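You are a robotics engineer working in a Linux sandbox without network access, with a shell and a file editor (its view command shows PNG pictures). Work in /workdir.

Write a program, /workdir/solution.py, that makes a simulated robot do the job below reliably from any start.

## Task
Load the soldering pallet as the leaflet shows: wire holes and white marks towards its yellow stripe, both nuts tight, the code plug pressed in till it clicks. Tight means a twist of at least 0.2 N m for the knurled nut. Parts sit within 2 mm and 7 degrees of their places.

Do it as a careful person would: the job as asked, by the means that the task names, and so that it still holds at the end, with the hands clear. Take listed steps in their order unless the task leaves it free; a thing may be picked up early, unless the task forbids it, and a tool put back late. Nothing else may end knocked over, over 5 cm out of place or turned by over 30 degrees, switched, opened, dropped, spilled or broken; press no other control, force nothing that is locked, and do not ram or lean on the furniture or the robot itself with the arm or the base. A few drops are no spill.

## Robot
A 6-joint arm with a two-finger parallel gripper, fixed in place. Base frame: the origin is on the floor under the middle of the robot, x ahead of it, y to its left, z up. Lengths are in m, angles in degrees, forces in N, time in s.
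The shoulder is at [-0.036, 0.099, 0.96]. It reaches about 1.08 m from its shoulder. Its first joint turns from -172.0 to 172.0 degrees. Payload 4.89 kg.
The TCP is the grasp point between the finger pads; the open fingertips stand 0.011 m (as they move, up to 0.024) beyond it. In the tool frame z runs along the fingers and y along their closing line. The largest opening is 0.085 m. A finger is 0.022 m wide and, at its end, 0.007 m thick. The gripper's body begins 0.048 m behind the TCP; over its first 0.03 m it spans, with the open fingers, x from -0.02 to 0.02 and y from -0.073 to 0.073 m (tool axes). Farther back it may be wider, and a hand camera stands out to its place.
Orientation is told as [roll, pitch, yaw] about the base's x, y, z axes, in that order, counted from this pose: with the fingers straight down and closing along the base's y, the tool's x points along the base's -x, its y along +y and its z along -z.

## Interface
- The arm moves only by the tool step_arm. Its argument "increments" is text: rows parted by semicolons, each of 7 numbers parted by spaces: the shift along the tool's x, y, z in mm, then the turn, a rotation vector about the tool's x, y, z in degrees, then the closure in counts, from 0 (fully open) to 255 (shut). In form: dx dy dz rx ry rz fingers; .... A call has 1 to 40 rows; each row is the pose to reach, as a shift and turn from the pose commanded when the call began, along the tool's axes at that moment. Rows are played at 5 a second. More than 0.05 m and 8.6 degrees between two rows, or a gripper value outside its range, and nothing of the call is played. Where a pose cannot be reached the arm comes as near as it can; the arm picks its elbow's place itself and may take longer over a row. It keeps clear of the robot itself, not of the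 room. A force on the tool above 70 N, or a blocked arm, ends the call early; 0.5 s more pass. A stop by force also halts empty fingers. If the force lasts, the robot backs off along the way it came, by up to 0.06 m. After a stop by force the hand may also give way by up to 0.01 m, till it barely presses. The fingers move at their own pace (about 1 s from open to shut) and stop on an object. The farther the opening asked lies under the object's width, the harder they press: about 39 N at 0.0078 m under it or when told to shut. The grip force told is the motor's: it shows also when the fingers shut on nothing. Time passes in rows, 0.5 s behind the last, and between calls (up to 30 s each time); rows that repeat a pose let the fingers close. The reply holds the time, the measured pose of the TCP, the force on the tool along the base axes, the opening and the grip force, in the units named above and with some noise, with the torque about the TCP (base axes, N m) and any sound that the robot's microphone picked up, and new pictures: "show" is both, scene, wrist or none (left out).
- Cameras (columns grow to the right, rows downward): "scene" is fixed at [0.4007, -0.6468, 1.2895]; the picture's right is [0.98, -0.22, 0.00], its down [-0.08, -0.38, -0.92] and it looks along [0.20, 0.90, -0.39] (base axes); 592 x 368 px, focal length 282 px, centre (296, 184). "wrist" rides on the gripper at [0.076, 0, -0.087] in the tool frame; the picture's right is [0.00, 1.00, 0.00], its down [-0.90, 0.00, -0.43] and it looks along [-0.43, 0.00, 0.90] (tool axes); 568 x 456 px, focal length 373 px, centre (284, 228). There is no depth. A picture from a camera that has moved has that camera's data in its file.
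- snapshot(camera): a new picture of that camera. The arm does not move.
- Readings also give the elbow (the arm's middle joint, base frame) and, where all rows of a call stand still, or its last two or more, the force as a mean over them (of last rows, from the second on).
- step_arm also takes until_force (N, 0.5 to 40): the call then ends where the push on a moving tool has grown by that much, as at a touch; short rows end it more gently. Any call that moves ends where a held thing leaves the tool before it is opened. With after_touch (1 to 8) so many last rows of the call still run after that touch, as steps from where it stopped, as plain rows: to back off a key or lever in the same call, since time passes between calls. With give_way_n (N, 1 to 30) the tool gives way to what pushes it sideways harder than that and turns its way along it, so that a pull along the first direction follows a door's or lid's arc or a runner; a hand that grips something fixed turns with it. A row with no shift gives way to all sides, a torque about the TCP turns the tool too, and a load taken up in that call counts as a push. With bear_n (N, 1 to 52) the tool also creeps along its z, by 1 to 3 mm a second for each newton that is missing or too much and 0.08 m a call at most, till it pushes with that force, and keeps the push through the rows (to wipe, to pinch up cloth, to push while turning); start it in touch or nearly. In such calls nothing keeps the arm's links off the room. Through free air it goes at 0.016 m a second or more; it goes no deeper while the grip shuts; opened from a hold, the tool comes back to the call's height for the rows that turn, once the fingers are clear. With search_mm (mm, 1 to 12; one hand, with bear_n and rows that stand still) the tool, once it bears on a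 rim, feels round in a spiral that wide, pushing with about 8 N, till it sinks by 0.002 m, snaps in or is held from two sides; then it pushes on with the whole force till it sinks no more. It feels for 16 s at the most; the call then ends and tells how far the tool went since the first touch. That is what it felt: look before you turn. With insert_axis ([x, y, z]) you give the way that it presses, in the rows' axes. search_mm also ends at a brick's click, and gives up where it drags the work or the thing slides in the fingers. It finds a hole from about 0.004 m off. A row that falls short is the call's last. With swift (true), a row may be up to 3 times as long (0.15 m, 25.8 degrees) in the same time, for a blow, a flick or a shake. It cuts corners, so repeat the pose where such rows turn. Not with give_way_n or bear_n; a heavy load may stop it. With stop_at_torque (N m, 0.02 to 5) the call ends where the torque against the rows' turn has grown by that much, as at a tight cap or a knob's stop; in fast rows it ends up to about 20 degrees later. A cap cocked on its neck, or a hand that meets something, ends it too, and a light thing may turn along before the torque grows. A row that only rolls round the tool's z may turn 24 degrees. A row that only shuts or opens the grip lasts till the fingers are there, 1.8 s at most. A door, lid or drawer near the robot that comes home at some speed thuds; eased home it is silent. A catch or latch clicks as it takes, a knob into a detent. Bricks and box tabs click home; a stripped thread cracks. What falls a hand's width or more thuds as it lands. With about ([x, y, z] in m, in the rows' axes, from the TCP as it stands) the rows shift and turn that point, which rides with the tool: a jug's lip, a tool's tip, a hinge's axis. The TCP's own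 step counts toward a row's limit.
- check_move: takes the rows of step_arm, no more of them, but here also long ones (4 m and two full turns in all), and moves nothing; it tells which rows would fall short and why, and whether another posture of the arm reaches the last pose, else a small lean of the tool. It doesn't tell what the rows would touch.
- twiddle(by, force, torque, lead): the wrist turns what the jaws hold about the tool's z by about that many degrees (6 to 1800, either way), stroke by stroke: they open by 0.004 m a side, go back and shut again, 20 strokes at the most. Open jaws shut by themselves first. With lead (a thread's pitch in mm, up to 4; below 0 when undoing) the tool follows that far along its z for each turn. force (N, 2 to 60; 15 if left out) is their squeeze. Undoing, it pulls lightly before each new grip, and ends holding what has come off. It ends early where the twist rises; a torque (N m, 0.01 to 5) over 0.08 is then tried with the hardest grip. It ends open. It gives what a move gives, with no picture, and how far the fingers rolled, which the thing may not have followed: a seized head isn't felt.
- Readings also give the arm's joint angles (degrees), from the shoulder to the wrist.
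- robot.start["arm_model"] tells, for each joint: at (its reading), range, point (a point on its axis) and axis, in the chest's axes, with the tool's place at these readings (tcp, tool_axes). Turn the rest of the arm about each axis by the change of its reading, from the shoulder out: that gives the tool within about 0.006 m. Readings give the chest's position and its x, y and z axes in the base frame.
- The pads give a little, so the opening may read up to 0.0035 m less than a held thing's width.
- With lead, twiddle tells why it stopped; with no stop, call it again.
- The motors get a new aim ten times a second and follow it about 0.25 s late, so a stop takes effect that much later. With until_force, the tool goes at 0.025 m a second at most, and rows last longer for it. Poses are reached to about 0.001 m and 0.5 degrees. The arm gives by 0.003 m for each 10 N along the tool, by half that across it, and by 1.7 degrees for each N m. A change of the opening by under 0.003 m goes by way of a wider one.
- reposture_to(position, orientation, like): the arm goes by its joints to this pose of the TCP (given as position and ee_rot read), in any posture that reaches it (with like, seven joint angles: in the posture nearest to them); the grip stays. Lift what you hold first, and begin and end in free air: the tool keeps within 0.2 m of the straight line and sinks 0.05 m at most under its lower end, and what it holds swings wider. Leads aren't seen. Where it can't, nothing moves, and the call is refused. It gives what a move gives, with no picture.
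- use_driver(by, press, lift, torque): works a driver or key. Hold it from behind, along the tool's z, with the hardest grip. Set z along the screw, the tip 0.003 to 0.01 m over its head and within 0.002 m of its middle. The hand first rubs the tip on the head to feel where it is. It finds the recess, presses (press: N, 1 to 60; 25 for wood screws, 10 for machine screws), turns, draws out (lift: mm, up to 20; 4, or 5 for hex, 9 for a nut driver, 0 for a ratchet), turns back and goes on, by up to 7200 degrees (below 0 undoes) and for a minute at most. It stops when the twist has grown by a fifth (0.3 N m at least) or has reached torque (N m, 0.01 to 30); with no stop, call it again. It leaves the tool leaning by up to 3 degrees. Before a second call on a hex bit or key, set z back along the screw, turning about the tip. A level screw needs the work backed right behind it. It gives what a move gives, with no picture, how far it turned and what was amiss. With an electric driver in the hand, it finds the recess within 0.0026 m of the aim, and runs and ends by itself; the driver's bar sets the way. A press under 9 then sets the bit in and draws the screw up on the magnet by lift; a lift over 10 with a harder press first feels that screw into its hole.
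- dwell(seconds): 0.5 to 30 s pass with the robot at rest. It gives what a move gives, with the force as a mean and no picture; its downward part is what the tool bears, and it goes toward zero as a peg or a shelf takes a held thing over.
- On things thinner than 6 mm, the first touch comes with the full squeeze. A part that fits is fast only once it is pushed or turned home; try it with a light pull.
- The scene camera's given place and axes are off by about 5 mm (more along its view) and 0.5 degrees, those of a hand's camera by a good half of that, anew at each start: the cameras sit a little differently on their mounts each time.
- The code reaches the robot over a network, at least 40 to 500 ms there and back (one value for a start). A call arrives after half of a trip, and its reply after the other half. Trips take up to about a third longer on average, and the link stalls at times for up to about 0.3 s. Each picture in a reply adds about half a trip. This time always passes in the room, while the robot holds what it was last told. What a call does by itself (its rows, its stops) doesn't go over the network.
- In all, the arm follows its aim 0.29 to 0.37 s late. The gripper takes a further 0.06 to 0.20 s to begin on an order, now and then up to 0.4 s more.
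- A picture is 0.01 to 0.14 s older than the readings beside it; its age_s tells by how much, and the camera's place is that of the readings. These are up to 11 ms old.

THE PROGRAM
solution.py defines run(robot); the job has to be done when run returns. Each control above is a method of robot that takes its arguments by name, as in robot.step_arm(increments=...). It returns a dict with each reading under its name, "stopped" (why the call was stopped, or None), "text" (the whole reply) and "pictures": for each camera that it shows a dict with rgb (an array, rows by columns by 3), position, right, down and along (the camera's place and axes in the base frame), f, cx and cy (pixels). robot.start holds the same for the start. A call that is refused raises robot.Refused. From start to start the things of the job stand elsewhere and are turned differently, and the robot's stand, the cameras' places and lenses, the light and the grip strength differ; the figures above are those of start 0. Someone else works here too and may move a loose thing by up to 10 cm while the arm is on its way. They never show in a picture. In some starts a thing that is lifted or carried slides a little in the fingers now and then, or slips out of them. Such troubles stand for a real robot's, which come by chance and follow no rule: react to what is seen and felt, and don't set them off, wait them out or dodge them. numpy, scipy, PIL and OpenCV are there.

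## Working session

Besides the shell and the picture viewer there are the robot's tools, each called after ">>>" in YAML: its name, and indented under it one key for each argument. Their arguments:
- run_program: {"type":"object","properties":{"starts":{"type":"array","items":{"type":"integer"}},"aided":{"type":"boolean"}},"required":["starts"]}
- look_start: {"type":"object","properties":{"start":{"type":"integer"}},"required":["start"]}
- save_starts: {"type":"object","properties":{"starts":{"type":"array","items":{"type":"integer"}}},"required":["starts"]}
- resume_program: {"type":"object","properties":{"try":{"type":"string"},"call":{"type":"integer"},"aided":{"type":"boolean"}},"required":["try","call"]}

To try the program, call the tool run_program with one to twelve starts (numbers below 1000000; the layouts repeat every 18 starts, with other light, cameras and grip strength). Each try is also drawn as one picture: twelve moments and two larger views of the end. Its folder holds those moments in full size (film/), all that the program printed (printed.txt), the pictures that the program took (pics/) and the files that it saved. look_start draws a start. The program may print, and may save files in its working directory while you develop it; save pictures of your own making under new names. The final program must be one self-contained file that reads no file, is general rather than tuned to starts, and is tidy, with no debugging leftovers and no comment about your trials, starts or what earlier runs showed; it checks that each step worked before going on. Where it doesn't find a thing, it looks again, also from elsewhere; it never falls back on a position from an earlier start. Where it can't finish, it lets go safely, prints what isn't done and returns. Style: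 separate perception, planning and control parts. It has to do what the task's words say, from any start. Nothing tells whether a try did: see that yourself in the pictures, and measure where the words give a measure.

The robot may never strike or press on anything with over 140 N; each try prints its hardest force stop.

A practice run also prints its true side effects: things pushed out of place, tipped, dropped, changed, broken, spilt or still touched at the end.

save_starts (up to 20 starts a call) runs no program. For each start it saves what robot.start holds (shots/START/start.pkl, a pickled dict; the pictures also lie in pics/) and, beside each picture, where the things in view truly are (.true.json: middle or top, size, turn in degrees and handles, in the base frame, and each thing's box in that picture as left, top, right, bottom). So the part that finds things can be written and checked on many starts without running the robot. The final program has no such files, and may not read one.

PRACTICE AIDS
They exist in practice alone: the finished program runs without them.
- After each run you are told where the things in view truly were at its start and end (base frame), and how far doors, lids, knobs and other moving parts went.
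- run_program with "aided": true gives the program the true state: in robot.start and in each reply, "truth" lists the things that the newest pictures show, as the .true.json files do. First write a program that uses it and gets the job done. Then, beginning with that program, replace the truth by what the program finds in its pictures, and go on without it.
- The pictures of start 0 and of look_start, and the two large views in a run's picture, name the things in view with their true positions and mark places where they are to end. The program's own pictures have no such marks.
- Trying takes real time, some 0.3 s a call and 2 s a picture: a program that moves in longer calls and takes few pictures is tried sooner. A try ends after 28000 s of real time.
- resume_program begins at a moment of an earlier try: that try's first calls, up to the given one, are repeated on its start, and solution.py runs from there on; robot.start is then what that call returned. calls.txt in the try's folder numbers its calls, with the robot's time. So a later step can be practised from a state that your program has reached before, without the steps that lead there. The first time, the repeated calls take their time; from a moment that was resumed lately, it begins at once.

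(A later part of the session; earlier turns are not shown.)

```bash
cd /workdir; cat dev/src/20_view.py dev/src/25_fit.py
```

```text
# ======================================================================================
# Perception
# ======================================================================================

def ramp(values, zero, one):
    return np.clip((values - zero) / (one - zero), 0, 1)


def blur(image, sigma):
    return cv2.GaussianBlur(image, (0, 0), sigma)


def chroma(rgb):
    """Colour without brightness as complex numbers: the angle is hue, the size saturation."""
    red, green, blue = np.moveaxis(rgb, -1, 0)
    return (((red - green) / 2 ** 0.5 + 1j * (red + green - 2 * blue) / 6 ** 0.5)
            / (rgb.mean(axis=-1) + 8)).astype(np.complex64)


def lookup(image, pixels):
    """The picture's values at pixel places (n, m, 2); zero outside it."""
    return cv2.remap(image, np.ascontiguousarray(pixels, np.float32), None, cv2.INTER_LINEAR)


@dataclass
class Camera:
    """What has been learned about the hand camera: its mount and its colour cast."""
    mount: np.ndarray = field(default_factory=CAMERA_MOUNT.copy)
    gains: np.ndarray = field(default_factory=lambda: np.ones(3, np.float32))
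    table_light: float = 120.0

    def balance(self, rgb):
        """Sets the gains so that the table, the commonest warm grey, has no colour."""
        colours = blur(rgb.astype(np.float32), 2)[::3, ::3].reshape(-1, 3)
        colours = colours[(colours.min(axis=1) > 40) & (colours.max(axis=1) < 235)]
        tints = chroma(colours)
        counts, xs, ys = np.histogram2d(tints.real, tints.imag, 60, [[-0.3, 0.3], [-0.2, 0.4]])
        counts = ndimage.gaussian_filter(counts, 1.2)
        peaks = np.argwhere((counts == ndimage.maximum_filter(counts, 5))
                            & (counts > 0.3 * counts.max()))
        i, j = peaks[np.argmax(peaks[:, 1])]
        table = np.median(colours[np.abs(tints - complex(xs[i] + 0.005, ys[j] + 0.005)) < 0.03], axis=0)
        self.gains, self.table_light = (table.mean() / table).astype(np.float32), table.mean()


class View:
    """A picture of the hand camera, with the tool pose that it was taken from."""

    def __init__(self, picture, tool, gap, camera):
        self.camera, self.tool, self.gap, self.f = camera, tool, gap, picture["f"]
        self.centre = np.array([picture["cx"], picture["cy"]]) - 0.5
        self.rgb = picture["rgb"].astype(np.float32) * camera.gains
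        self._paints = {}

    @property
    def pose(self):
        return self.tool @ self.camera.mount

    @property
    def eye(self):
        return self.pose[:3, 3]

    def pixels(self, local):
        """Where points given in the camera's frame appear."""
        return local[..., :2] * (self.f / np.maximum(local[..., 2:], 0.01)) + self.centre

    def project(self, points):
        return self.pixels(apply(inverse(self.pose), points))

    def rays(self, pixels):
        flat = (np.asarray(pixels, float) - self.centre) / self.f
        return unit(np.concatenate([flat, np.ones_like(flat[..., :1])], axis=-1)) @ self.pose[:3, :3].T

    @cached_property
    def clear(self):
        """1 where the fingers are not in the way."""
        mask = np.ones(self.rgb.shape[:2], np.uint8)
        knuckles = [(np.array([-0.02, side * 0.04 - 0.035, -0.07]),
                     np.array([0.02, side * 0.04 + 0.035, -0.045])) for side in (-1, 1)]
        for low, high in finger_boxes(self.gap) + knuckles:
            corners = np.array(list(product(*zip(low, high))))
            pixels = self.pixels(apply(inverse(self.camera.mount), corners))
            cv2.fillConvexPoly(mask, cv2.convexHull(np.round(pixels).astype(np.int32)), 0)
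        return cv2.erode(mask, np.ones((7, 7), np.uint8), borderValue=0).astype(np.float32)

    @cached_property
    def tint(self):
        return chroma(blur(self.rgb, 0.7))

    @cached_property
    def light(self):
        """Brightness, as a share of that of the table nearby."""
        light = blur(self.rgb.mean(axis=-1), 0.6)
        table = (np.abs(chroma(blur(self.rgb, 2))) < 0.035) * self.clear * (light > 25)
        sums = cv2.resize(np.dstack([table * light, table]), None, fx=1 / 8, fy=1 / 8,
                          interpolation=cv2.INTER_AREA)
        sums = blur(sums, 4) + 0.1 * sums.mean(axis=(0, 1)) + [1e-3 * self.camera.table_light, 1e-3]
        return light / cv2.resize((sums[..., 0] / sums[..., 1]).astype(np.float32), light.shape[::-1])

    @cached_property
    def neutral(self):
        """White, grey and black look a little blue beside the warm table."""
        return (ramp(-chroma(blur(self.rgb, 1.2)).imag, 0.025, 0.065)
                * ramp(np.abs(self.tint), 0.34, 0.22))

    def _hue(self, hue, width, weak, strong):
        off = np.abs(np.angle(self.tint * np.complex64(np.exp(-1j * np.radians(hue))), deg=True))
        return ramp(off, width + 6, width - 6) * ramp(np.abs(self.tint), weak, strong)

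    def _without(self, image, operation, size):
        """The image with its dark (closing) or bright (opening) details under that size gone."""
        reach = (self.eye[2] - TABLE - 0.015) / max(-self.pose[2, 2], 0.6)
        side = int(np.clip(size * self.f / reach, 3, 120)) | 1
        return cv2.morphologyEx(image, operation, np.ones((side, side), np.uint8))

    def _paint(self, name):
        strength, light = np.abs(self.tint), self.light
        if name == "green":
            return self._hue(185, 48, 0.08, 0.24)
        if name == "gold":
            glare = ramp((self.rgb / self.camera.gains)[..., 0], 225, 245)
            needed = 0.3 + 0.12 * ramp(light, 1.0, 0.5) - 0.15 * ramp(light, 1.2, 1.8)
            return np.maximum(self._hue(82, 26, needed - 0.12, needed + 0.12), 0.7 * glare)
        if name == "red":
            needed = 0.48 - 0.25 * ramp(light, 0.7, 1.2)
            return self._hue(18, 26, 0.65 * needed, 1.35 * needed)
        if name == "brown":
            return self._hue(36, 26, 0.08, 0.18) * ramp(strength, 0.7, 0.55)
        if name == "blue":
            return self._hue(-107, 25, 0.18, 0.42)
        if name == "hole":
            return ramp(light / (self._without(light, cv2.MORPH_CLOSE, 10 * MM) + 0.02), 0.85, 0.55)
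        if name == "bore":
            green = np.maximum(-self.tint.real, 0)
            around = self._without(green, cv2.MORPH_CLOSE, 7 * MM)
            return ramp(green / (around + 0.01), 0.85, 0.55) * ramp(around, 0.12, 0.24)
        if name == "black":
            return ramp(light, 0.9, 0.6) * np.maximum(
                self.neutral, ramp(light, 0.35, 0.2) * ramp(strength, 0.34, 0.22))
        if name == "grey":
            return self.neutral * ramp(light, 0.2, 0.45)
        if name == "white":
            return self.neutral * ramp(light, 0.5, 0.9)
        if name == "metal":
            ridge = ramp(light / (self._without(light, cv2.MORPH_OPEN, 32 * MM) + 0.02), 1.05, 1.25)
            narrow = 1 - self._without(self.neutral, cv2.MORPH_OPEN, 32 * MM)
            return self.neutral * np.maximum(ridge, narrow) * ramp(light, 0.4, 0.7)
        if name == "shank":
            return 0.5 - 0.5 * self.paint("red")
        if name == "rest":
            return np.maximum(self.paint("black"), 0.5 * self.paint("green"))
        if name == "table":
            return (1 - self.neutral) * (1 - 0.5 * ramp(strength, 0.1, 0.2))
        if name == "sheet":
            return 0.6 - 0.6 * (1 - self.neutral) * ramp(strength, 0.2, 0.1)
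        return np.full_like(light, 0.5)

    def paint(self, name):
        """How surely each pixel shows that paint, from 0 to 1."""
        if name not in self._paints:
            self._paints[name] = self._paint(name).astype(np.float32)
        return self._paints[name]

    def evidence(self, name):
        """From -1 to 1: what each pixel says for that paint."""
        if ("evidence", name) not in self._paints:
            self._paints["evidence", name] = (2 * self.paint(name) - 1) * self.clear
        return self._paints["evidence", name]


# ---- Fitting a shape to pictures -----------------------------------------------------

def agreement(shape, poses, views, most=400):
    """For each pose, roughly: the area that looks as the shape would, less the area that doesn't."""
    spots = shape.spots
    kept = np.random.default_rng(0).permutation(len(spots.points))[:most]
    points, normals = spots.points[kept].astype(np.float32), spots.normals[kept].astype(np.float32)
    areas, paints = spots.areas[kept].astype(np.float32), spots.paints[kept]
    score, shown = np.zeros(len(poses)), np.zeros(len(poses))
    for view in views:
        relative = (inverse(view.pose) @ poses).astype(np.float32)
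        local = apply(relative, points)
        eyes = inverse(relative)[:, :3, 3].astype(np.float32)
        facing = eyes @ normals.T - np.sum(points * normals, axis=1)
        weights = np.maximum(facing, 0) * areas / np.maximum(local[..., 2], 0.05)
        pixels = view.pixels(local)
        for paint in np.unique(paints):
            mine = paints == paint
            score += np.sum(weights[:, mine] * lookup(view.evidence(paint), pixels[:, mine]), axis=1)
        shown += weights.sum(axis=1)
    sunk = TABLE - 1.2 * MM - apply(poses, shape.corners)[..., 2].min(axis=1)
    return score - shown * 0.04 * np.maximum(sunk / MM, 0)


def unhidden(shape, T, points, view, screens):
    """Which of a shape's points the view shows, past the fingers, itself and other things."""
    world = apply(T, points)
    seen = lookup(view.clear, view.project(world)[None])[0] > 0.99
    seen[seen] = ~shape.hides(points[seen], apply(inverse(T), view.eye))
    for thing in screens:
        seen[seen] = ~thing.hides(world[seen], view.eye)
    return seen


def coverage(shape, T, views, screens=()):
    """Agreeing less disagreeing area, the area shown, and the area that faces the views."""
    spots, totals = shape.spots, np.zeros(3)
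    for view in views:
        facing = np.sum(unit(apply(inverse(T), view.eye) - spots.points) * spots.normals, axis=1)
        weights = np.maximum(facing, 0) * spots.areas
        seen = (facing > 0) & unhidden(shape, T, spots.points, view, screens)
        for paint in np.unique(spots.paints[seen]):
            mine = seen & (spots.paints == paint)
            pixels = view.project(apply(T, spots.points[mine]))
            totals[0] += weights[mine] @ lookup(view.evidence(paint), pixels[None])[0]
        totals[1:] += weights[seen].sum(), weights.sum()
    return totals


def climb(shape, poses, views, shift, spin, rounds=14, tries=24, most=400, freedom=(1, 1, 1, 1, 1, 1)):
    """Improves each pose by random steps that shrink. Gives the poses and their scores."""
    random = np.random.default_rng(0)
    centring = pose(position=shape.middle)
    poses = poses @ centring
    lengths = np.maximum(np.linalg.norm((shape.high - shape.low) * (1 - np.eye(3)), axis=1), 0.02)
    spins = np.radians(spin) * lengths.min() / lengths
    for size in np.geomspace(1, 0.08, rounds):
        steps = random.normal(size=(len(poses), tries, 6)) * size
        steps *= random.random(steps.shape) < 0.6
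        steps[:, 0] = 0
        steps[..., :3] *= shift
        steps[..., 3:] = (steps[..., 3:] * spins) @ np.swapaxes(poses[:, :3, :3], 1, 2)
        trials = nudged(np.repeat(poses, tries, axis=0), (steps * freedom).reshape(-1, 6))
        scores = agreement(shape, trials @ inverse(centring), views, most).reshape(len(poses), tries)
        poses = trials.reshape(len(poses), tries, 4, 4)[np.arange(len(poses)), scores.argmax(axis=1)]
    return poses @ inverse(centring), scores.max(axis=1)


@dataclass
class Matches:
    """Points on a shape's edges, each with the line in a picture that it should lie on."""
    view: View
    points: np.ndarray
    normals: np.ndarray
    offsets: np.ndarray
    weights: np.ndarray
    paints: np.ndarray


def match_edges(shape, T, view, reach, screens=()):
    """Looks for the shape's visible edges within `reach` pixels of where they should be."""
    edges, eye = shape.edges, apply(inverse(T), view.eye)
    facing = np.einsum("nkj,nj->nk", edges.normals, unit(eye - edges.points))
    outline = facing.min(axis=1) < 0.08
    bend = angle(edges.normals[:, 0], edges.normals[:, 1])
    crease = ~outline & (bend > 45)
    kept = (facing.max(axis=1) > 0.08) & (outline | crease | (bend < 1))
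    kept &= ~np.isin(edges.paints, ("pin", "table"))
    kept &= ~outline | (bend > 45) | (facing.min(axis=1) > -0.4)
    kept &= unhidden(shape, T, edges.points, view, screens)
    if not kept.any():
        return None
    points, tangents = edges.points[kept], edges.tangents[kept]
    pixels = view.project(apply(T, points))
    along = unit(view.project(apply(T, points + 1e-4 * tangents)) - pixels)
    turned = np.where(facing[kept, 0] >= facing[kept, 1], 1, -1) * np.where(bend[kept] < 1, 0, 1)
    normals = along[:, ::-1] * [-1, 1] * np.where(turned < 0, -1, 1)[:, None]

    steps = np.arange(-reach - 2, reach + 2.1, 0.5)
    lines = pixels[:, None] + steps[:, None] * normals[:, None]
    profile = np.mean([lookup(view.rgb, lines + shift * along[:, None]) for shift in (-1, 0, 1)], axis=0)
    change = np.linalg.norm(profile[:, 6:-2] - profile[:, 2:-6], axis=-1)
    inside = np.zeros(lines.shape[:2])
    for paint in np.unique(edges.paints[kept]):
        mine = edges.paints[kept] == paint
        inside[mine] = lookup(view.paint(paint), lines[mine])
    leaving = np.where(crease[kept, None], 0.3 * inside[:, :-8] * inside[:, 8:],
                       np.clip(inside[:, :-8] - inside[:, 8:], 0, 1))
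    steps = steps[4:-4]
    peaks = (change == ndimage.maximum_filter1d(change, 3, axis=1)) & (np.abs(steps) < reach)
    strength = peaks * change / (change + 25) * (0.15 + leaving)
    best = np.argmax(strength * np.exp(-0.5 * (steps / reach) ** 2), axis=1).clip(1, len(steps) - 2)
    rows = np.arange(len(best))
    before, at, after = (change[rows, best + i] for i in (-1, 0, 1))
    shift = steps[best] + 0.25 * np.clip((after - before) / (2 * at - before - after + 1e-6), -1, 1)
    return Matches(view, points, normals, np.sum(pixels * normals, axis=1) + shift,
                   strength[rows, best], edges.paints[kept])


def edge_errors(T, matches):
    """Pixel errors, and their change with the pose and with the camera's mount."""
    view, world = matches.view, apply(T, matches.points)
    local = apply(inverse(view.pose), world)
    errors = matches.offsets - np.sum(view.pixels(local) * matches.normals, axis=1)
    slope = np.c_[matches.normals, -np.sum(matches.normals * local[:, :2], axis=1) / local[:, 2]]
    slope *= view.f / local[:, 2:]
    outer = slope @ view.pose[:3, :3].T
    return errors, np.c_[outer, np.cross(world - T[:3, 3], outer), -slope, -np.cross(local, slope)]


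@dataclass
class Fit:
    """A pose, with the share of edges and of area that bear it out."""
    pose: np.ndarray
    edges: float
    area: float
    shown: float
    in_view: float
    merit: float = 0.0


FREE = (0.02, 0.02, 0.02, 30, 30, 30)
STANDING = (0.02, 0.02, 1e-6, 1e-3, 1e-3, 30)


def refine(shape, T, views, spread=FREE, screens=(), reaches=(5, 3, 2), calibrate=False):
    """Lays the shape's edges onto those in the views.

    `spread` is how far the pose may be off (x, y, z, and degrees about them). With
    `calibrate`, the camera's mount is corrected as well."""
    spread = np.r_[spread[:3], np.radians(spread[3:]),
                   [0.004] * 3 + [0.01] * 3 if calibrate else [1e-9] * 6]
    moved, support = np.zeros(12), 0.0
    for reach in reaches:
        found = [m for m in (match_edges(shape, T, view, reach, screens) for view in views) if m]
        if not found:
            break
        trust = np.concatenate([m.weights for m in found])
        for scale in (0.6 * reach, 0.4 * reach, 0.3 * reach, 0.25 * reach):
            errors, slopes = map(np.concatenate, zip(*[edge_errors(T, m) for m in found]))
            weights = trust / (1 + (errors / scale) ** 2) ** 2
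            slopes = slopes * spread
            step = np.linalg.solve(slopes.T @ (weights[:, None] * slopes) + np.eye(12),
                                   slopes.T @ (weights * errors) - moved)
            moved += step
            step *= spread
            T = nudged(T, step[:6])
            if calibrate:
                views[0].camera.mount = views[0].camera.mount @ nudged(pose(), step[6:])
        _, kind, counts = np.unique(np.concatenate([m.paints for m in found]),
                                    return_inverse=True, return_counts=True)
        support = np.average((np.abs(errors) < 1) & (trust > 0.06), weights=counts[kind] ** -0.5)
    score, shown, facing = coverage(shape, T, views, screens)
    return Fit(T, support, score / max(shown, 1e-9), shown, shown / max(facing, 1e-9))


def resting_turns(shape, up, step=15.0):
    """The rotations with which the shape lies with that direction up, at each heading."""
    headings = np.arange(0, 1 if shape.round and abs(up[2]) == 1 else 360, step)
    return turn(Z, headings) @ turn_onto(up, Z)


def look_alikes(shape, T):
    """The poses in which the bulk of the shape would fill nearly the same space."""
    corners = shape.solids[0].corners
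    turns, size = [np.eye(3), turn(X, 180.0)], np.ptp(corners, axis=0)
    if not shape.round:
        turns = [R for R in Rotation.create_group("O").as_matrix()
                 if np.abs(np.abs(R) @ size - size).max() < 9 * MM]
    centre = pose(position=corners.mean(axis=0))
    return T @ centre @ pose(np.array(turns)) @ inverse(centre)


def best_apart(shape, poses, scores, count):
    """The best poses that are turned clearly differently from each other."""
    kept = []
    for T in poses[np.argsort(-scores)]:
        if len(kept) < count and all(shape.turn_between(T, other) > 25 for other in kept):
            kept.append(T)
    return np.array(kept)


def rank(shape, poses, views, screens=()):
    """Fits from these first guesses, the likeliest first."""
    fits = [refine(shape, T, views, screens=screens) for T in poses]
    usual = max(np.median([fit.shown for fit in fits]), 1e-9)
    for fit in fits:
        sunk = max(TABLE - apply(fit.pose, shape.corners)[:, 2].min(),
                   *[thing.depth(apply(fit.pose, shape.spots.points)).max() for thing in screens], 0)
        lying = angle(shape.rests @ fit.pose[:3, :3].T, Z).min() < 5
        fit.merit = (fit.edges + fit.area * min(fit.shown / usual, 1.1) + 0.04 * lying
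                     - 0.04 * np.clip(sunk / MM - 1.5, 0, 10))
    return sorted(fits, key=lambda fit: -fit.merit)


def search(shape, point, views, screens=(), heading=None):
    """The fits of a shape that lies anyhow close to a point, the likeliest first.

    A board or the bar needs the heading of its x axis."""
    centring = pose(position=-shape.middle)
    guesses, tumbled = [], Rotation.random(150, 0).as_matrix()
    resting = [resting_turns(shape, up) for up in shape.rests]
    if heading is not None:
        ways = turn_onto(X, heading) @ turn(Z, np.array([0.0] if len(shape.twins) > 1 else [0.0, 180.0]))
        tumbled = np.concatenate([way @ turn(X, np.arange(15.0, 360, 30)) for way in ways])
        resting = [ways @ turn(X, np.degrees(np.arctan2(up[1], up[2]))) for up in shape.rests]
        guesses = list(pose(np.concatenate(resting), point) @ centring)
    for turns in resting + [tumbled]:
        seeds, scores = climb(shape, pose(turns, point) @ centring, views, 5 * MM, 0, rounds=5, tries=8)
        free = turns is tumbled
        seeds = best_apart(shape, seeds, scores, 8 if free else 2)
        guesses += list(climb(shape, seeds, views, 3 * MM, 15, freedom=(1, 1, 1, free, free, 1))[0])
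    fits = rank(shape, guesses, views, screens)
    seeds, scores = climb(shape, look_alikes(shape, fits[0].pose), views, 1.5 * MM, 0, rounds=5)
    fits += rank(shape, seeds[np.argsort(-scores)[:4]], views, screens)
    fits = rank(shape, best_apart(shape, np.array([fit.pose for fit in fits]),
                                  np.array([fit.merit for fit in fits]), 4), views, screens)
    if shape.radius > 0.1:
        slides = pose(position=np.arange(-28, 29, 4)[:, None] * MM * X)
        fits[0] = rank(shape, fits[0].pose @ slides, views, screens)[0]
    return fits
```

```bash
cd /workdir; cat dev/src/30_survey.py dev/src/40_kin.py dev/src/60_arm.py; cat dev/lib.py dev/t_survey.py dev/collect.py
```

```text
# ---- Finding things on the table -----------------------------------------------------

class Chart:
    """The table from above, pieced together from views."""
    CELL = 2 * MM

    def __init__(self, views, low, high):
        self.views, self.low = views, np.asarray(low, float)
        self.cells = np.stack(np.meshgrid(*[np.arange(a, b, self.CELL) for a, b in zip(low, high)]), -1)
        self._pixels = {}

    def layer(self, paints, height):
        """How surely each cell shows one of the paints at that height over the table."""
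        if height not in self._pixels:
            points = np.dstack([self.cells, np.full(self.cells.shape[:2], TABLE + height)])
            self._pixels[height] = [view.project(points).astype(np.float32) for view in self.views]
        total, weight = 0.0, 0.05
        for view, pixels in zip(self.views, self._pixels[height]):
            total = total + lookup(np.max([view.paint(p) for p in paints], axis=0) * view.clear, pixels)
            weight = weight + lookup(view.clear, pixels)
        return total / weight

    def footprint(self, outlines, margin):
        """1 in the cells that lie within the margin of any set of points, seen from above."""
        mask = np.zeros(self.cells.shape[:2], np.uint8)
        for points in outlines:
            cells = np.round((points[:, :2] - self.low) / self.CELL).astype(np.int32)
            cv2.fillConvexPoly(mask, cv2.convexHull(cells), 1)
        return cv2.dilate(mask, np.ones((2 * round(margin / self.CELL) + 1,) * 2, np.uint8))

    def patches(self, layer, size, rim, step, count, apart=0.75):
        """Level poses of the rectangles that stand out most from a rim around them."""
        inner, outer = (tuple(int(round(side / self.CELL)) | 1 for side in sides)
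                        for sides in (size, np.add(size, 2 * rim)))
        side = int(np.hypot(*layer.shape))
        found = []
        for heading in np.arange(0, 180, step):
            warp = cv2.getRotationMatrix2D(np.array(layer.shape[::-1]) / 2, heading, 1)
            warp[:, 2] += (side - np.array(layer.shape[::-1])) / 2
            turned = cv2.warpAffine(layer, warp, (side, side))
            core, whole = (cv2.boxFilter(turned, -1, box, normalize=False) for box in (inner, outer))
            score = core / np.prod(inner) - 0.8 * (whole - core) / (np.prod(outer) - np.prod(inner))
            peaks = np.argwhere((score == cv2.dilate(score, np.ones((7, 7)))) & (score > 0.15))
            cells = np.c_[peaks[:, ::-1], np.ones(len(peaks))] @ cv2.invertAffineTransform(warp).T
            found += [(score[tuple(peak)], heading, self.low + self.CELL * cell)
                      for peak, cell in zip(peaks, cells)]
        kept = []
        for _, heading, place in sorted(found, key=lambda item: -item[0]):
            T = pose(turn(Z, heading), [*place, TABLE])
            if all(np.any(np.abs((inverse(other) @ T)[:2, 3]) > apart * np.asarray(size)) for other in kept):
                kept.append(T)
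            if len(kept) == count:
                break
        return kept


def best_views(views, point, count):
    """The nearest views that have the point well inside the picture."""
    def showing(view):
        around = view.project(point[None])[0] + 14 * np.array([[[0, 0], [1, 1], [1, -1], [-1, 1], [-1, -1]]])
        return lookup(view.clear, around).min() > 0.5
    return sorted(filter(showing, views), key=lambda view: np.linalg.norm(view.eye - point))[:count]


def settle(shape, seeds, views, shift=8 * MM, spin=10, screens=()):
    """The best fit of a shape that stands on the table, from rough poses."""
    seeds, scores = climb(shape, np.array(seeds), views, shift, spin, most=1500, freedom=(1, 1, 0, 0, 0, 1))
    return refine(shape, seeds[np.argmax(scores)], views, STANDING, screens)


def find_standing(shape, chart, screens=()):
    """The fit of a large thing that stands on the table, or None."""
    bulk = shape.solids[0]
    layer = chart.layer(np.unique(shape.spots.paints[shape.spots.areas > 1e-5]), bulk.high)
    size = np.ptp(bulk.outline, axis=0)
    places = chart.patches(layer, size, 10 * MM, 6, 8, apart=0.15)
    places = [T for T in places if all(thing.depth(T[None, :3, 3] + 2 * MM * Z) < 0 for thing in screens)]
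    if not places:
        return None
    seeds = [T @ pose(turn(Z, half)) for T in places[:4] for half in (0.0, 180.0)]
    fits = [settle(shape, seeds[i:i + 2], chart.views, screens=screens) for i in range(0, len(seeds), 2)]
    best = max(fits, key=lambda fit: fit.edges + fit.area)
    return best if best.edges + best.area > 0.5 else None


def find_leaflet(views, near):
    """The leaflet that leans away from the robot behind a point of the table."""
    seeds = np.array([pose(turn(Z, -90.0), [near[0] + ahead, near[1] + aside, TABLE]) for ahead, aside
                      in product(np.arange(0.08, 0.3, 0.02), np.arange(-0.12, 0.13, 0.04))])
    return settle(LEAFLET, seeds[np.argsort(-agreement(LEAFLET, seeds, views))[:4]], views, 15 * MM, 4)


# For each part: its paints, the heights to look at, the patch that it makes, the rim, the angle step.
SIGNS = {BAR: (("metal",), (0.012, 0.025), (0.272, 0.016), 0.01, 2),
         BOARD: (("green", "gold"), (0.014,), (0.046, 0.064), 0.008, 10),
         NUT: (("gold",), (0.01, 0.024), (0.02, 0.02), 0.012, 180),
         TERMINAL: (("green",), (0.012,), (0.014, 0.014), 0.014, 180),
         RELAY: (("blue",), (0.01,), (0.016, 0.016), 0.014, 180),
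         PLUG: (("red",), (0.022,), (0.012, 0.012), 0.014, 180)}


def find_parts(shape, chart, count, known, anywhere=False):
    """Up to `count` parts of one kind that are not among the things already known.

    Unless `anywhere` is set, it doesn't look on things of the part's own colour."""
    paints, heights, size, rim, step = SIGNS[shape]
    explained = [apply(thing.pose, prism.corners) for thing in known for prism in thing.shape.prisms
                 if prism.paint == "sheet" or prism.paint in paints and prism.sphere[1] > 7 * MM
                 and (thing.shape is shape or not anywhere and thing.shape is not BOARD
                      or not anywhere and not prism.flat)]
    open_ = 1 - chart.footprint(explained, 4 * MM)
    places = []
    for height in heights:
        layer = chart.layer(paints, height) * open_
        if size[0] < 0.03 and not anywhere:
            layer -= np.minimum(layer, cv2.dilate(cv2.erode(layer, np.ones((19, 19))), np.ones((31, 31))))
        places += [shifted(T, height * Z) for T in chart.patches(layer, size, rim, step, count + 2)]
    found = []
    for T in places:
        point, views = T[:3, 3], best_views(chart.views, T[:3, 3], 9 if shape is BAR else 4)
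        if not views or any(np.linalg.norm(point - thing.centre) < size[1] for thing in found):
            continue
        fit = search(shape, point, views, near(known, point, shape.radius + 0.03),
                     heading=T[:3, 0] if step < 180 else None)[0]
        thing = Thing(shape, fit.pose, fit.merit)
        if lookup(open_.astype(np.float32), (thing.centre[None, None, :2] - chart.low) / chart.CELL) > 0.5:
            found.append(thing)
    kept = [thing for thing in known if thing.shape is shape]
    before = len(kept)
    for thing in sorted(found, key=lambda thing: -thing.merit):
        if thing.merit > 0.8 and all(np.linalg.norm(thing.centre - other.centre) > 0.7 * size[1] for other in kept):
            kept.append(thing)
    return kept[before:before + count]


def near(things, point, reach):
    return [thing for thing in things if np.linalg.norm(thing.centre - point) < thing.shape.radius + reach]


# ======================================================================================
# Planning
# ======================================================================================

class Kinematics:
    """Closed-form inverse kinematics of the arm, elbow up, from the robot's own arm model."""

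    def __init__(self, start):
        model = start["arm_model"]
        joints = [0, 1, 3, 4, 5, 6]
        points = np.array(model["point"])[joints] + start["chest position"]
        side = unit(model["axis"][1])
        self.limits = np.array(model["range"], float)[joints]
        self.shoulder = points[0]
        self.upper, self.fore = (np.linalg.norm(np.cross(points[i + 1] - points[i], side))
                                 for i in (1, 2))
        self.elbow_offset = (points[2] - points[0]) @ side
        self.wrist_offset = (points[4] - points[0]) @ side
        self.wrist_link = abs((points[5] - points[4]) @ unit(model["axis"][5]))
        tcp = np.array(model["tcp"]) + start["chest position"]
        self.tool_length = (tcp - points[4]) @ unit(model["axis"][6])

    def _wrist(self, position, forward):
        centre = position - self.tool_length * forward - self.shoulder
        radius = np.maximum(np.hypot(centre[..., 0], centre[..., 1]), self.wrist_offset)
        swing = np.arctan2(centre[..., 1], centre[..., 0]) - np.arcsin(self.wrist_offset / radius)
        out = np.stack([np.cos(swing), np.sin(swing), 0 * swing], axis=-1)
        side = np.cross(Z, out)
        return centre, swing, out, side, unit(np.cross(forward, side))

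    def solve(self, tools):
        """Joint angles, whether they can be taken, and spheres along the links."""
        forward = tools[..., :3, 2]
        centre, swing, out, side, link = self._wrist(tools[..., :3, 3], forward)
        knuckle = centre - self.wrist_link * link
        along, up = np.sum(knuckle * out, axis=-1), knuckle[..., 2]
        bend = np.arccos(np.clip((along ** 2 + up ** 2 - self.upper ** 2 - self.fore ** 2)
                                 / (2 * self.upper * self.fore), -1, 1))
        lift = np.arctan2(along, up) - np.arctan2(self.fore * np.sin(bend),
                                                  self.upper + self.fore * np.cos(bend))
        pitch = lift + bend + np.arctan2(link[..., 2], np.sum(link * out, axis=-1))
        yaw = np.arccos(np.clip(np.sum(forward * side, axis=-1), -1, 1))
        roll = np.arctan2(np.sum(tools[..., :3, 0] * np.cross(link, forward), axis=-1),
                          -np.sum(tools[..., :3, 0] * link, axis=-1))
        joints = np.degrees(np.stack([swing, lift, bend, pitch, yaw, roll], axis=-1))
        low = np.maximum(self.limits[:, 0] + 2, [-180, -180, 16, -180, 22, -180])
        high = np.minimum(self.limits[:, 1] - 2, [180, 180, 180, 270, 158, 180])
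        usable = np.all((joints > low) & (joints < high), axis=-1)

        elbow = self.upper * (np.sin(lift)[..., None] * out + np.cos(lift)[..., None] * Z)
        elbow = elbow + self.elbow_offset * side
        forearm_end = knuckle - (self.wrist_offset - self.elbow_offset) * side
        links = [centre + 0.015 * link, centre - 0.05 * link, knuckle - 0.015 * link,
                 knuckle - 0.06 * side, forearm_end - 0.015 * side]
        links += [forearm_end + share * (elbow - forearm_end) for share in (0.2, 0.4, 0.7, 1.0)]
        return joints, usable, np.stack(links, axis=-2) + self.shoulder

    def sweep(self, A, B, steps):
        """Poses from A to B in a straight line, with the last joint inside its range."""
        share = np.arange(1, steps + 1) / steps
        position = A[:3, 3] + share[:, None] * (B[:3, 3] - A[:3, 3])
        forward = blend(pose(), pose(turn_onto(A[:3, 2], B[:3, 2])), share)[:, :3, :3] @ A[:3, 2]
        first, last = np.radians(self.solve(np.array([A, B]))[0][:, 5])
        roll = (first + share * (last - first))[:, None]
        link = self._wrist(position, forward)[4]
        across = np.sin(roll) * np.cross(link, forward) - np.cos(roll) * link
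        return pose(np.stack([across, np.cross(forward, across), forward], axis=-1), position)


@dataclass
class Box:
    """An obstacle."""
    pose: np.ndarray
    half: np.ndarray

    def gaps(self, points):
        """Signed distance of points to the box."""
        over = np.abs((points - self.pose[:3, 3]) @ self.pose[:3, :3]) - self.half
        return np.linalg.norm(np.maximum(over, 0), axis=-1) + np.minimum(over.max(axis=-1), 0)


def box_between(frame, low, high):
    low, high = np.asarray(low, float), np.asarray(high, float)
    return Box(frame @ pose(position=(low + high) / 2), (high - low) / 2)


def clearance(centres, radii, boxes, far=0.03):
    """The least gap between each set of spheres (n, m, 3) and the boxes, up to `far`."""
    least = np.full(len(centres), far)
    if not len(centres):
        return least
    middle = centres.mean(axis=1)
    spread = (np.linalg.norm(centres - middle[:, None], axis=-1) + radii).max(axis=1)
    for box in boxes:
        near = box.gaps(middle) - spread < least
        if near.any():
            least[near] = np.minimum(least[near], (box.gaps(centres[near]) - radii).min(axis=1))
    return least


LINK_RADIUS = 0.056


class Mover:
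    """Finds tool poses and ways that the arm can take without touching anything."""

    def __init__(self, kinematics):
        self.kinematics = kinematics

    def room(self, tools, gap, boxes, load=None):
        """The gap that arm, hand and load keep to the boxes; -1 where the arm can't go."""
        tools = np.asarray(tools).reshape(-1, 4, 4)
        _, usable, links = self.kinematics.solve(tools)
        room = np.where(usable, clearance(links, LINK_RADIUS, boxes), -1.0)
        spheres = hand_spheres(gap)
        groups = [spheres[spheres[:, 2] < -0.03], spheres[spheres[:, 2] >= -0.03]]
        if load is not None:
            groups.append(np.c_[load, np.zeros(len(load))])
        for group in groups:
            open_ = room > -0.004
            room[open_] = np.minimum(room[open_], clearance(apply(tools[open_], group[:, :3]),
                                                            group[:, 3], boxes))
        return room

    def effort(self, start, tools):
        """How far the joints have to turn, in degrees, the last one counting half."""
        change = self.kinematics.solve(tools)[0] - self.kinematics.solve(start)[0]
        return np.abs(change * [1, 1, 1, 1, 1, 0.5]).max(axis=-1)

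    def _leg(self, A, B):
        steps = max(1, int(np.ceil(distance(A, B) / 0.04)))
        while True:
            rows = self.kinematics.sweep(A, B, steps)
            if turn_between(np.concatenate([A[None], rows[:-1]]), rows).max() < 8.2:
                return rows
            steps += 1 + steps // 8

    def route(self, start, goal, gap, boxes, load=None, margin=0.012):
        """Rows from start to goal: straight if that is free, else over raised corners."""
        end_room = self.room([start, goal], gap, boxes, load)
        if end_room[1] < -0.5:
            return None
        inward = [unit((self.kinematics.shoulder - T[:3, 3]) * [1, 1, 0]) for T in (start, goal)]
        base = max(start[2, 3], goal[2, 3])
        ways = [[]]
        for rise, pull, upright in product((0.0, 0.03, 0.07, 0.13, 0.2), (0.0, 0.05, 0.14), (0, 1)):
            corners = [shifted(T, (base + rise - T[2, 3]) * Z + pull * way)
                       for T, way in zip((start, goal), inward)]
            if upright:
                corners[1:1] = [pose(turn_onto(T[:3, 2], -Z) @ T[:3, :3], T[:3, 3])
                                for T in corners]
            ways.append(corners)
        for corners in ways:
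            stops = [start]
            for stop in corners + [goal]:
                if distance(stops[-1], stop) > 1e-4 or turn_between(stops[-1], stop) > 0.1:
                    stops.append(stop)
            if len(stops) == 1:
                return goal[None]
            rows = np.concatenate([self._leg(A, B) for A, B in zip(stops, stops[1:])])
            if not self.kinematics.solve(rows)[1].all():
                continue
            before = np.concatenate([start[None], rows[:-1]])
            samples = np.concatenate([blend(A, B, [0.35, 0.7, 1]) for A, B in zip(before, rows)])
            needed = np.minimum.reduce([np.full(len(samples), margin)] + [
                room - 0.001 + 0.15 * distance(samples, T) for room, T in zip(end_room, (start, goal))])
            if np.all(self.room(samples, gap, boxes, load) >= needed):
                return rows
        return None

    def viewpoints(self, target, direction, reach, above=8.0):
        """Tool poses from which the camera sees the target, looking along the direction.

        The target appears `above` degrees over the picture's centre, clear of the fingers."""
        aimed = turn_onto(Z, direction) @ turn(Z, np.arange(0, 360, 15.0)) @ turn(X, -above)
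        return pose(aimed, target - reach * unit(direction)) @ inverse(CAMERA_MOUNT)


# ======================================================================================
# Control
# ======================================================================================

class Arm:
    """Turns poses into rows, and keeps track of the commanded and the measured pose."""

    def __init__(self, robot):
        self.robot = robot
        self._read(robot.start)
        self.aim = self.pose.copy()
        self.opening = self.gap

    def _read(self, reply):
        self.reply = reply
        rotation = Rotation.from_euler("xyz", reply["ee_rot"], degrees=True).as_matrix()
        self.pose = pose(rotation @ np.diag([-1.0, 1.0, -1.0]), reply["position"])
        self.gap = reply["finger_gap"]
        self.force = np.array(reply.get("mean force", reply["wrist_force"]))
        return reply

    def _rows(self, poses):
        counts = int(np.clip(round(255 * (1 - self.opening / FULL_GAP)), 0, 255))
        steps = inverse(self.aim) @ np.asarray(poses)
        numbers = np.c_[steps[:, :3, 3] / MM,
                        Rotation.from_matrix(steps[:, :3, :3]).as_rotvec(degrees=True)]
        return "; ".join(" ".join(f"{v:.3f}" for v in row) + f" {counts}" for row in numbers)

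    def play(self, poses, show="none", **options):
        """Runs through the poses. False if the robot stopped or fell short."""
        poses = np.asarray(poses)
        for first in range(0, len(poses), 40):
            rows = poses[first:first + 40]
            extra = {"show": show} if show != "none" and first + 40 >= len(poses) else {}
            reply = self._read(self.robot.step_arm(increments=self._rows(rows), **options, **extra))
            if (reply["stopped"] or distance(self.pose, rows[-1]) > 0.005
                    or turn_between(self.pose, rows[-1]) > 2):
                self.aim = self.pose.copy()
                return False
            self.aim = rows[-1].copy()
        return True

    def slide(self, goal, step=0.02, rest=0, **options):
        """Moves in a straight line, in rows of the given length."""
        count = max(1, int(np.ceil(max(distance(self.aim, goal) / step,
                                       turn_between(self.aim, goal) / 6))))
        share = np.r_[np.arange(1, count + 1) / count, np.ones(rest)]
        return self.play(blend(self.aim, goal, share), **options)

    def set_opening(self, opening):
        self.opening = float(np.clip(opening, 0, FULL_GAP))
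        self.play([self.aim])


import sys,glob,time
sys.path.insert(0,'/workdir/dev')
from pk import *
exec(''.join(open(f).read() for f in sorted(glob.glob('/workdir/dev/src/*.py'))),globals())
SETS=[18,19,20,21,22,23,24,25,26,27,28,29,30,31,14,33,34,17]
def views_of(d):
    cam=Camera(); cam.balance(d['shots']['over0']['pic']['rgb'])
    return cam,{n:View(v['pic'],v['tool'],v['gap'],cam) for n,v in d['shots'].items()}
def paintmap(v):
    out=np.zeros(v.rgb.shape,np.float32)
    for n,c in dict(green=(0,200,0),gold=(0,200,255),red=(0,0,255),brown=(40,70,120),blue=(255,60,0),black=(120,0,120),grey=(90,90,90),metal=(165,165,165)).items():
        out+=v.paint(n)[...,None]*np.array(c,np.float32)
    return (np.clip(out,0,255)*(0.4+0.6*v.clear[...,None])).astype(np.uint8)
def bgrv(v): return np.ascontiguousarray(np.clip(v.rgb[...,::-1],0,255).astype(np.uint8))
def draw(v,shape,T,scale=1,crop=None,col=(255,0,255),im=None,matches=False):
    if im is None:
        im=bgrv(v)
        if scale!=1: im=cv2.resize(im,None,fx=scale,fy=scale,interpolation=cv2.INTER_CUBIC)
    m=match_edges(shape,T,v,2)
    if m:
        px=v.project(apply(T,m.points))
        for p in px:
            q=((p+.5)*scale-.5)
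            cv2.circle(im,(int(round(q[0]*8)),int(round(q[1]*8))),6,col,-1,cv2.LINE_AA,3)
    if crop:
        c=np.round((v.project(apply(T,shape.middle))+.5)*scale).astype(int); s=int(crop*scale)
        im=cv2.copyMakeBorder(im,s,s,s,s,0); c=np.clip(c,0,np.array(im.shape[1::-1])-2*s); im=im[c[1]:c[1]+2*s,c[0]:c[0]+2*s]
    return im
def tr(d,name): return [t for t in d['truth'] if t['name']==name]
def yawof(T): return np.degrees(np.arctan2(T[1,0],T[0,0]))
def rectify(v,T,origin,ex,ey,w,h,res=0.2):
    """plane patch in part frame (mm)"""
    u,vv=np.meshgrid(np.arange(w/res+1)*res,np.arange(h/res+1)*res)
    P=(np.array(origin)+u[...,None]*np.array(ex)+vv[...,None]*np.array(ey))*MM
    px=v.project(apply(T,P.reshape(-1,3))).reshape(u.shape+(2,))
    return lookup(v.rgb,px),lookup(v.clear,px)
def grid(im,x0,y0,res,step=5,flip=False):
    im=np.ascontiguousarray(np.clip(im[...,::-1],0,255).astype(np.uint8))
    for x in np.arange(np.ceil(x0/step)*step,x0+im.shape[1]*res,step):
        c=int(round((x-x0)/res)); cv2.line(im,(c,0),(c,6),(0,255,255),1); cv2.putText(im,'%d'%x,(c-8,18),0,.35,(0,255,255))
    for y in np.arange(np.ceil(y0/step)*step,y0+im.shape[0]*res,step):
        c=int(round((y-y0)/res)); cv2.line(im,(0,c),(6,c),(0,255,255),1); cv2.putText(im,'%d'%y,(8,c+4),0,.35,(0,255,255))
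    return im
from lib import *
import pickle
cal=pickle.load(open('/workdir/data/cal.pkl','rb'))
TN={BAR:'clamp bar',BOARD:'relay board',NUT:'knurled nut',TERMINAL:'screw terminal',RELAY:'cube relay',PLUG:'code plug'}
FN=['clamp parts block','flat parts block','small board rest','plug carton','board case']
sets=[int(a) for a in sys.argv[1:]] or SETS
for s in sets:
    d=dataset(s); cam,V=views_of(d); t0=time.time(); msg=[]
    f=find_standing(PALLET,Chart([V['over0']],(0.25,-0.15),(1.05,0.9)))
    e=(f.pose[:2,3]-cal[s][1][:2,3])*1000; msg.append('pallet %.0f %.0f %.1f q%.2f'%(*e,yawof(f.pose)+90,f.edges+f.area))
    P=cal[s][1][:3,3]; cam.mount=cal[s][0]
    vs=[V[n] for n in V if n.startswith('surv')]
    lf=find_leaflet([V['over0']],P); t=[t for t in tr(d,'leaflet') if abs(t['centre'][1]-P[1])<.2][0]
    lf2=find_leaflet(vs+[V['over0']],P); lf3=find_leaflet(vs+[V['over0']],P+[0,-.5,0])
    c=lambda f:apply(f.pose,LEAFLET.middle)
    msg.append('leaf %s %.0f | %s %.0f | %s %.0f'%(((c(lf)-t['centre'])[:2]*1000).round(),yawof(lf.pose)-t['yaw'],((c(lf2)-t['centre'])[:2]*1000).round(),yawof(lf2.pose)-t['yaw'],((c(lf3)-P-[.308,-.54,0])[:2]*1000).round(),yawof(lf3.pose)+90))
    chart=Chart(vs,P[:2]+[-.3,-.56],P[:2]+[.2,.4]); known=[Thing(PALLET,cal[s][1]),Thing(LEAFLET,lf2.pose),Thing(LEAFLET,lf3.pose)]
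    for sh,n in zip(FURNISHINGS,FN):
        f=find_standing(sh,chart,known)
        if f is None: msg.append('NO '+n); continue
        known.append(Thing(sh,f.pose)); t=tr(d,n)
        if t:
            e=np.linalg.norm(known[-1].centre[:2]-t[0]['centre'][:2])*1000; dy=(yawof(f.pose)-t[0]['yaw']+90)%180-90
            if e>2 or abs(dy)>2 or f.edges+f.area<.9: msg.append('%s err %.0f %.0f q%.2f'%(n,e,dy,f.edges+f.area))
    t1=time.time()
    for sh,n in ((BAR,1),(BOARD,3),(NUT,2),(TERMINAL,3),(RELAY,3),(PLUG,1)):
        th=find_parts(sh,chart,n+1,known); known+=th[:n]; ts=tr(d,TN[sh]); o=[]
        for k,x in enumerate(th):
            t=min(ts,key=lambda t:np.linalg.norm(x.centre-t['centre'])); e=np.linalg.norm(x.centre-t['centre'])*1000; dt=angle(x.pose[:3,2],Z)-t['tilt']
            o.append('%.2f'%x.merit+('' if e<3 and abs(dt)<8 else '(e%.0f t%.0f)'%(e,dt))+('X' if k>=n else ''))
        msg.append(sh.name.split()[-1]+' '+' '.join(o)+(' MISSING' if len(th)<n else ''))
    print(s,'; '.join(msg),'%.0f+%.0fs'%(t1-t0,time.time()-t1),flush=True)
    pickle.dump([(k.shape.name,k.pose) for k in known],open('/workdir/data/world_%d.pkl'%s,'wb'))
import pickle
def run(robot):
    arm=Arm(robot); mv=Mover(Kinematics(robot.start)); arm.set_opening(FULL_GAP)
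    truth={}
    def note(t):
        for x in t or []: truth[(x['name'],tuple(np.round(x['centre'],2)))]=x
    note(robot.start['truth'])
    boxes=[box_between(pose(),[0,-1,0.6],[1.2,1,0.795]),Box(pose(position=robot.start['pictures']['scene']['position']),np.ones(3)*.05)]
    shots={}
    def look(name,target,direction,reach,yaw=None,above=8.0):
        c=mv.viewpoints(np.array(target,float),unit(direction),reach,above)
        room=mv.room(c,FULL_GAP,boxes)
        cost=mv.effort(arm.aim,c)*.3+angle(c[:,:3,2],-Z)
        if yaw is not None: cost=angle(c[:,:3,1],turn(Z,yaw)@Y)
        for i in np.argsort(cost):
            if room[i]<0.004: continue
            rows=mv.route(arm.aim,c[i],FULL_GAP,boxes)
            if rows is None: continue
            ok=arm.play(list(rows)+[rows[-1]]*2,show='wrist')
            if not ok: print('short',name,arm.reply['stopped'],np.round(mv.kinematics.solve(c[i])[0]),arm.reply['joint angles']); return False
            note(arm.reply['truth']); p=dict(arm.reply['pictures']['wrist']); p['rgb']=cv2.imencode('.png',p['rgb'])[1]
            shots[name]=dict(pic=p,tool=arm.pose,gap=arm.gap,target=target); return True
        return False
    look('over0',[0.6,0.33,0.74],[0.35,0,-1],0.52,0)
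    get=lambda n:[x for k,x in truth.items() if k[0]==n]
    p=arm.reply['pictures']['wrist']; im=cv2.GaussianBlur(p['rgb'].astype(np.float32),(0,0),1.5)+2
    im/=np.median(im[:280].reshape(-1,3),axis=0); m=(im[...,0]>1.45*im[...,1])&(im[...,0]>1.45*im[...,2])&(im[...,1]<1.7*im[...,2])
    lab,n=ndimage.label(ndimage.binary_closing(m,iterations=3)); big=np.argmax(np.bincount(lab.ravel())[1:])+1
    r,c=np.nonzero(lab==big); ray=np.c_[(c-283.5)/p['f'],(r-227.5)/p['f'],np.ones(len(r))]@np.array([p['right'],p['down'],p['along']])
    w=p['position']+ray*((0.76-p['position'][2])/ray[:,2])[:,None]
    rect=cv2.minAreaRect((w[:,:2]*1000).astype(np.float32)); P=np.r_[np.array(rect[0])/1000,0.74]
    print('pallet',np.round(P,3),np.round(rect[1]),round(rect[2]))
    foot=P[0]+0.105
    boxes.append(box_between(pose(turn(Y,36),[foot,P[1],0.74]),[0,-0.8,0],[0.1,0.22,0.33]))
    for i,(dx,dy) in enumerate([(-.13,.22),(-.13,.04),(-.13,-.14),(-.13,-.32),(.05,-.32),(.05,-.14),(.05,.04),(.05,.22)]):
        if not look('survey%d'%i,P+[dx,dy,0],[0.1 if dx<0 else 0.33,0,-1],0.36,0,above=10): print('no survey',i)
    for i,(az,tilt,reach) in enumerate([(0,5,.26),(90,35,.24),(0,45,.24),(-90,35,.24),(180,15,.24)]):
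        if not look('cal%d'%i,P+[0,0,.02],turn(Z,az)@turn(Y,-tilt)@-Z,reach): print('no cal',i)
    for n in('screw terminal','cube relay','relay board','knurled nut','code plug','clamp bar'):
        for j,x in enumerate(get(n)):
            k=0
            for az in (0,120,-120,60,-60,180,30,-30):
                if k<3 and look('%s%d_%d'%(n.split()[1],j,k),x['centre'],turn(Z,az)@turn(Y,-33.)@-Z,0.27 if n=='clamp bar' else 0.185): k+=1
            if k<3: print(n,j,k)
    print('leaflets',[(np.round(np.array(x['centre'])-P,3).tolist(),x['yaw']) for x in get('leaflet')])
    print({n:len(get(n)) for n in('screw terminal','cube relay','relay board','knurled nut','code plug','clamp bar')})
    pickle.dump(dict(shots=shots,truth=list(truth.values()),start=robot.start,P=P),open('data.pkl','wb'))
```

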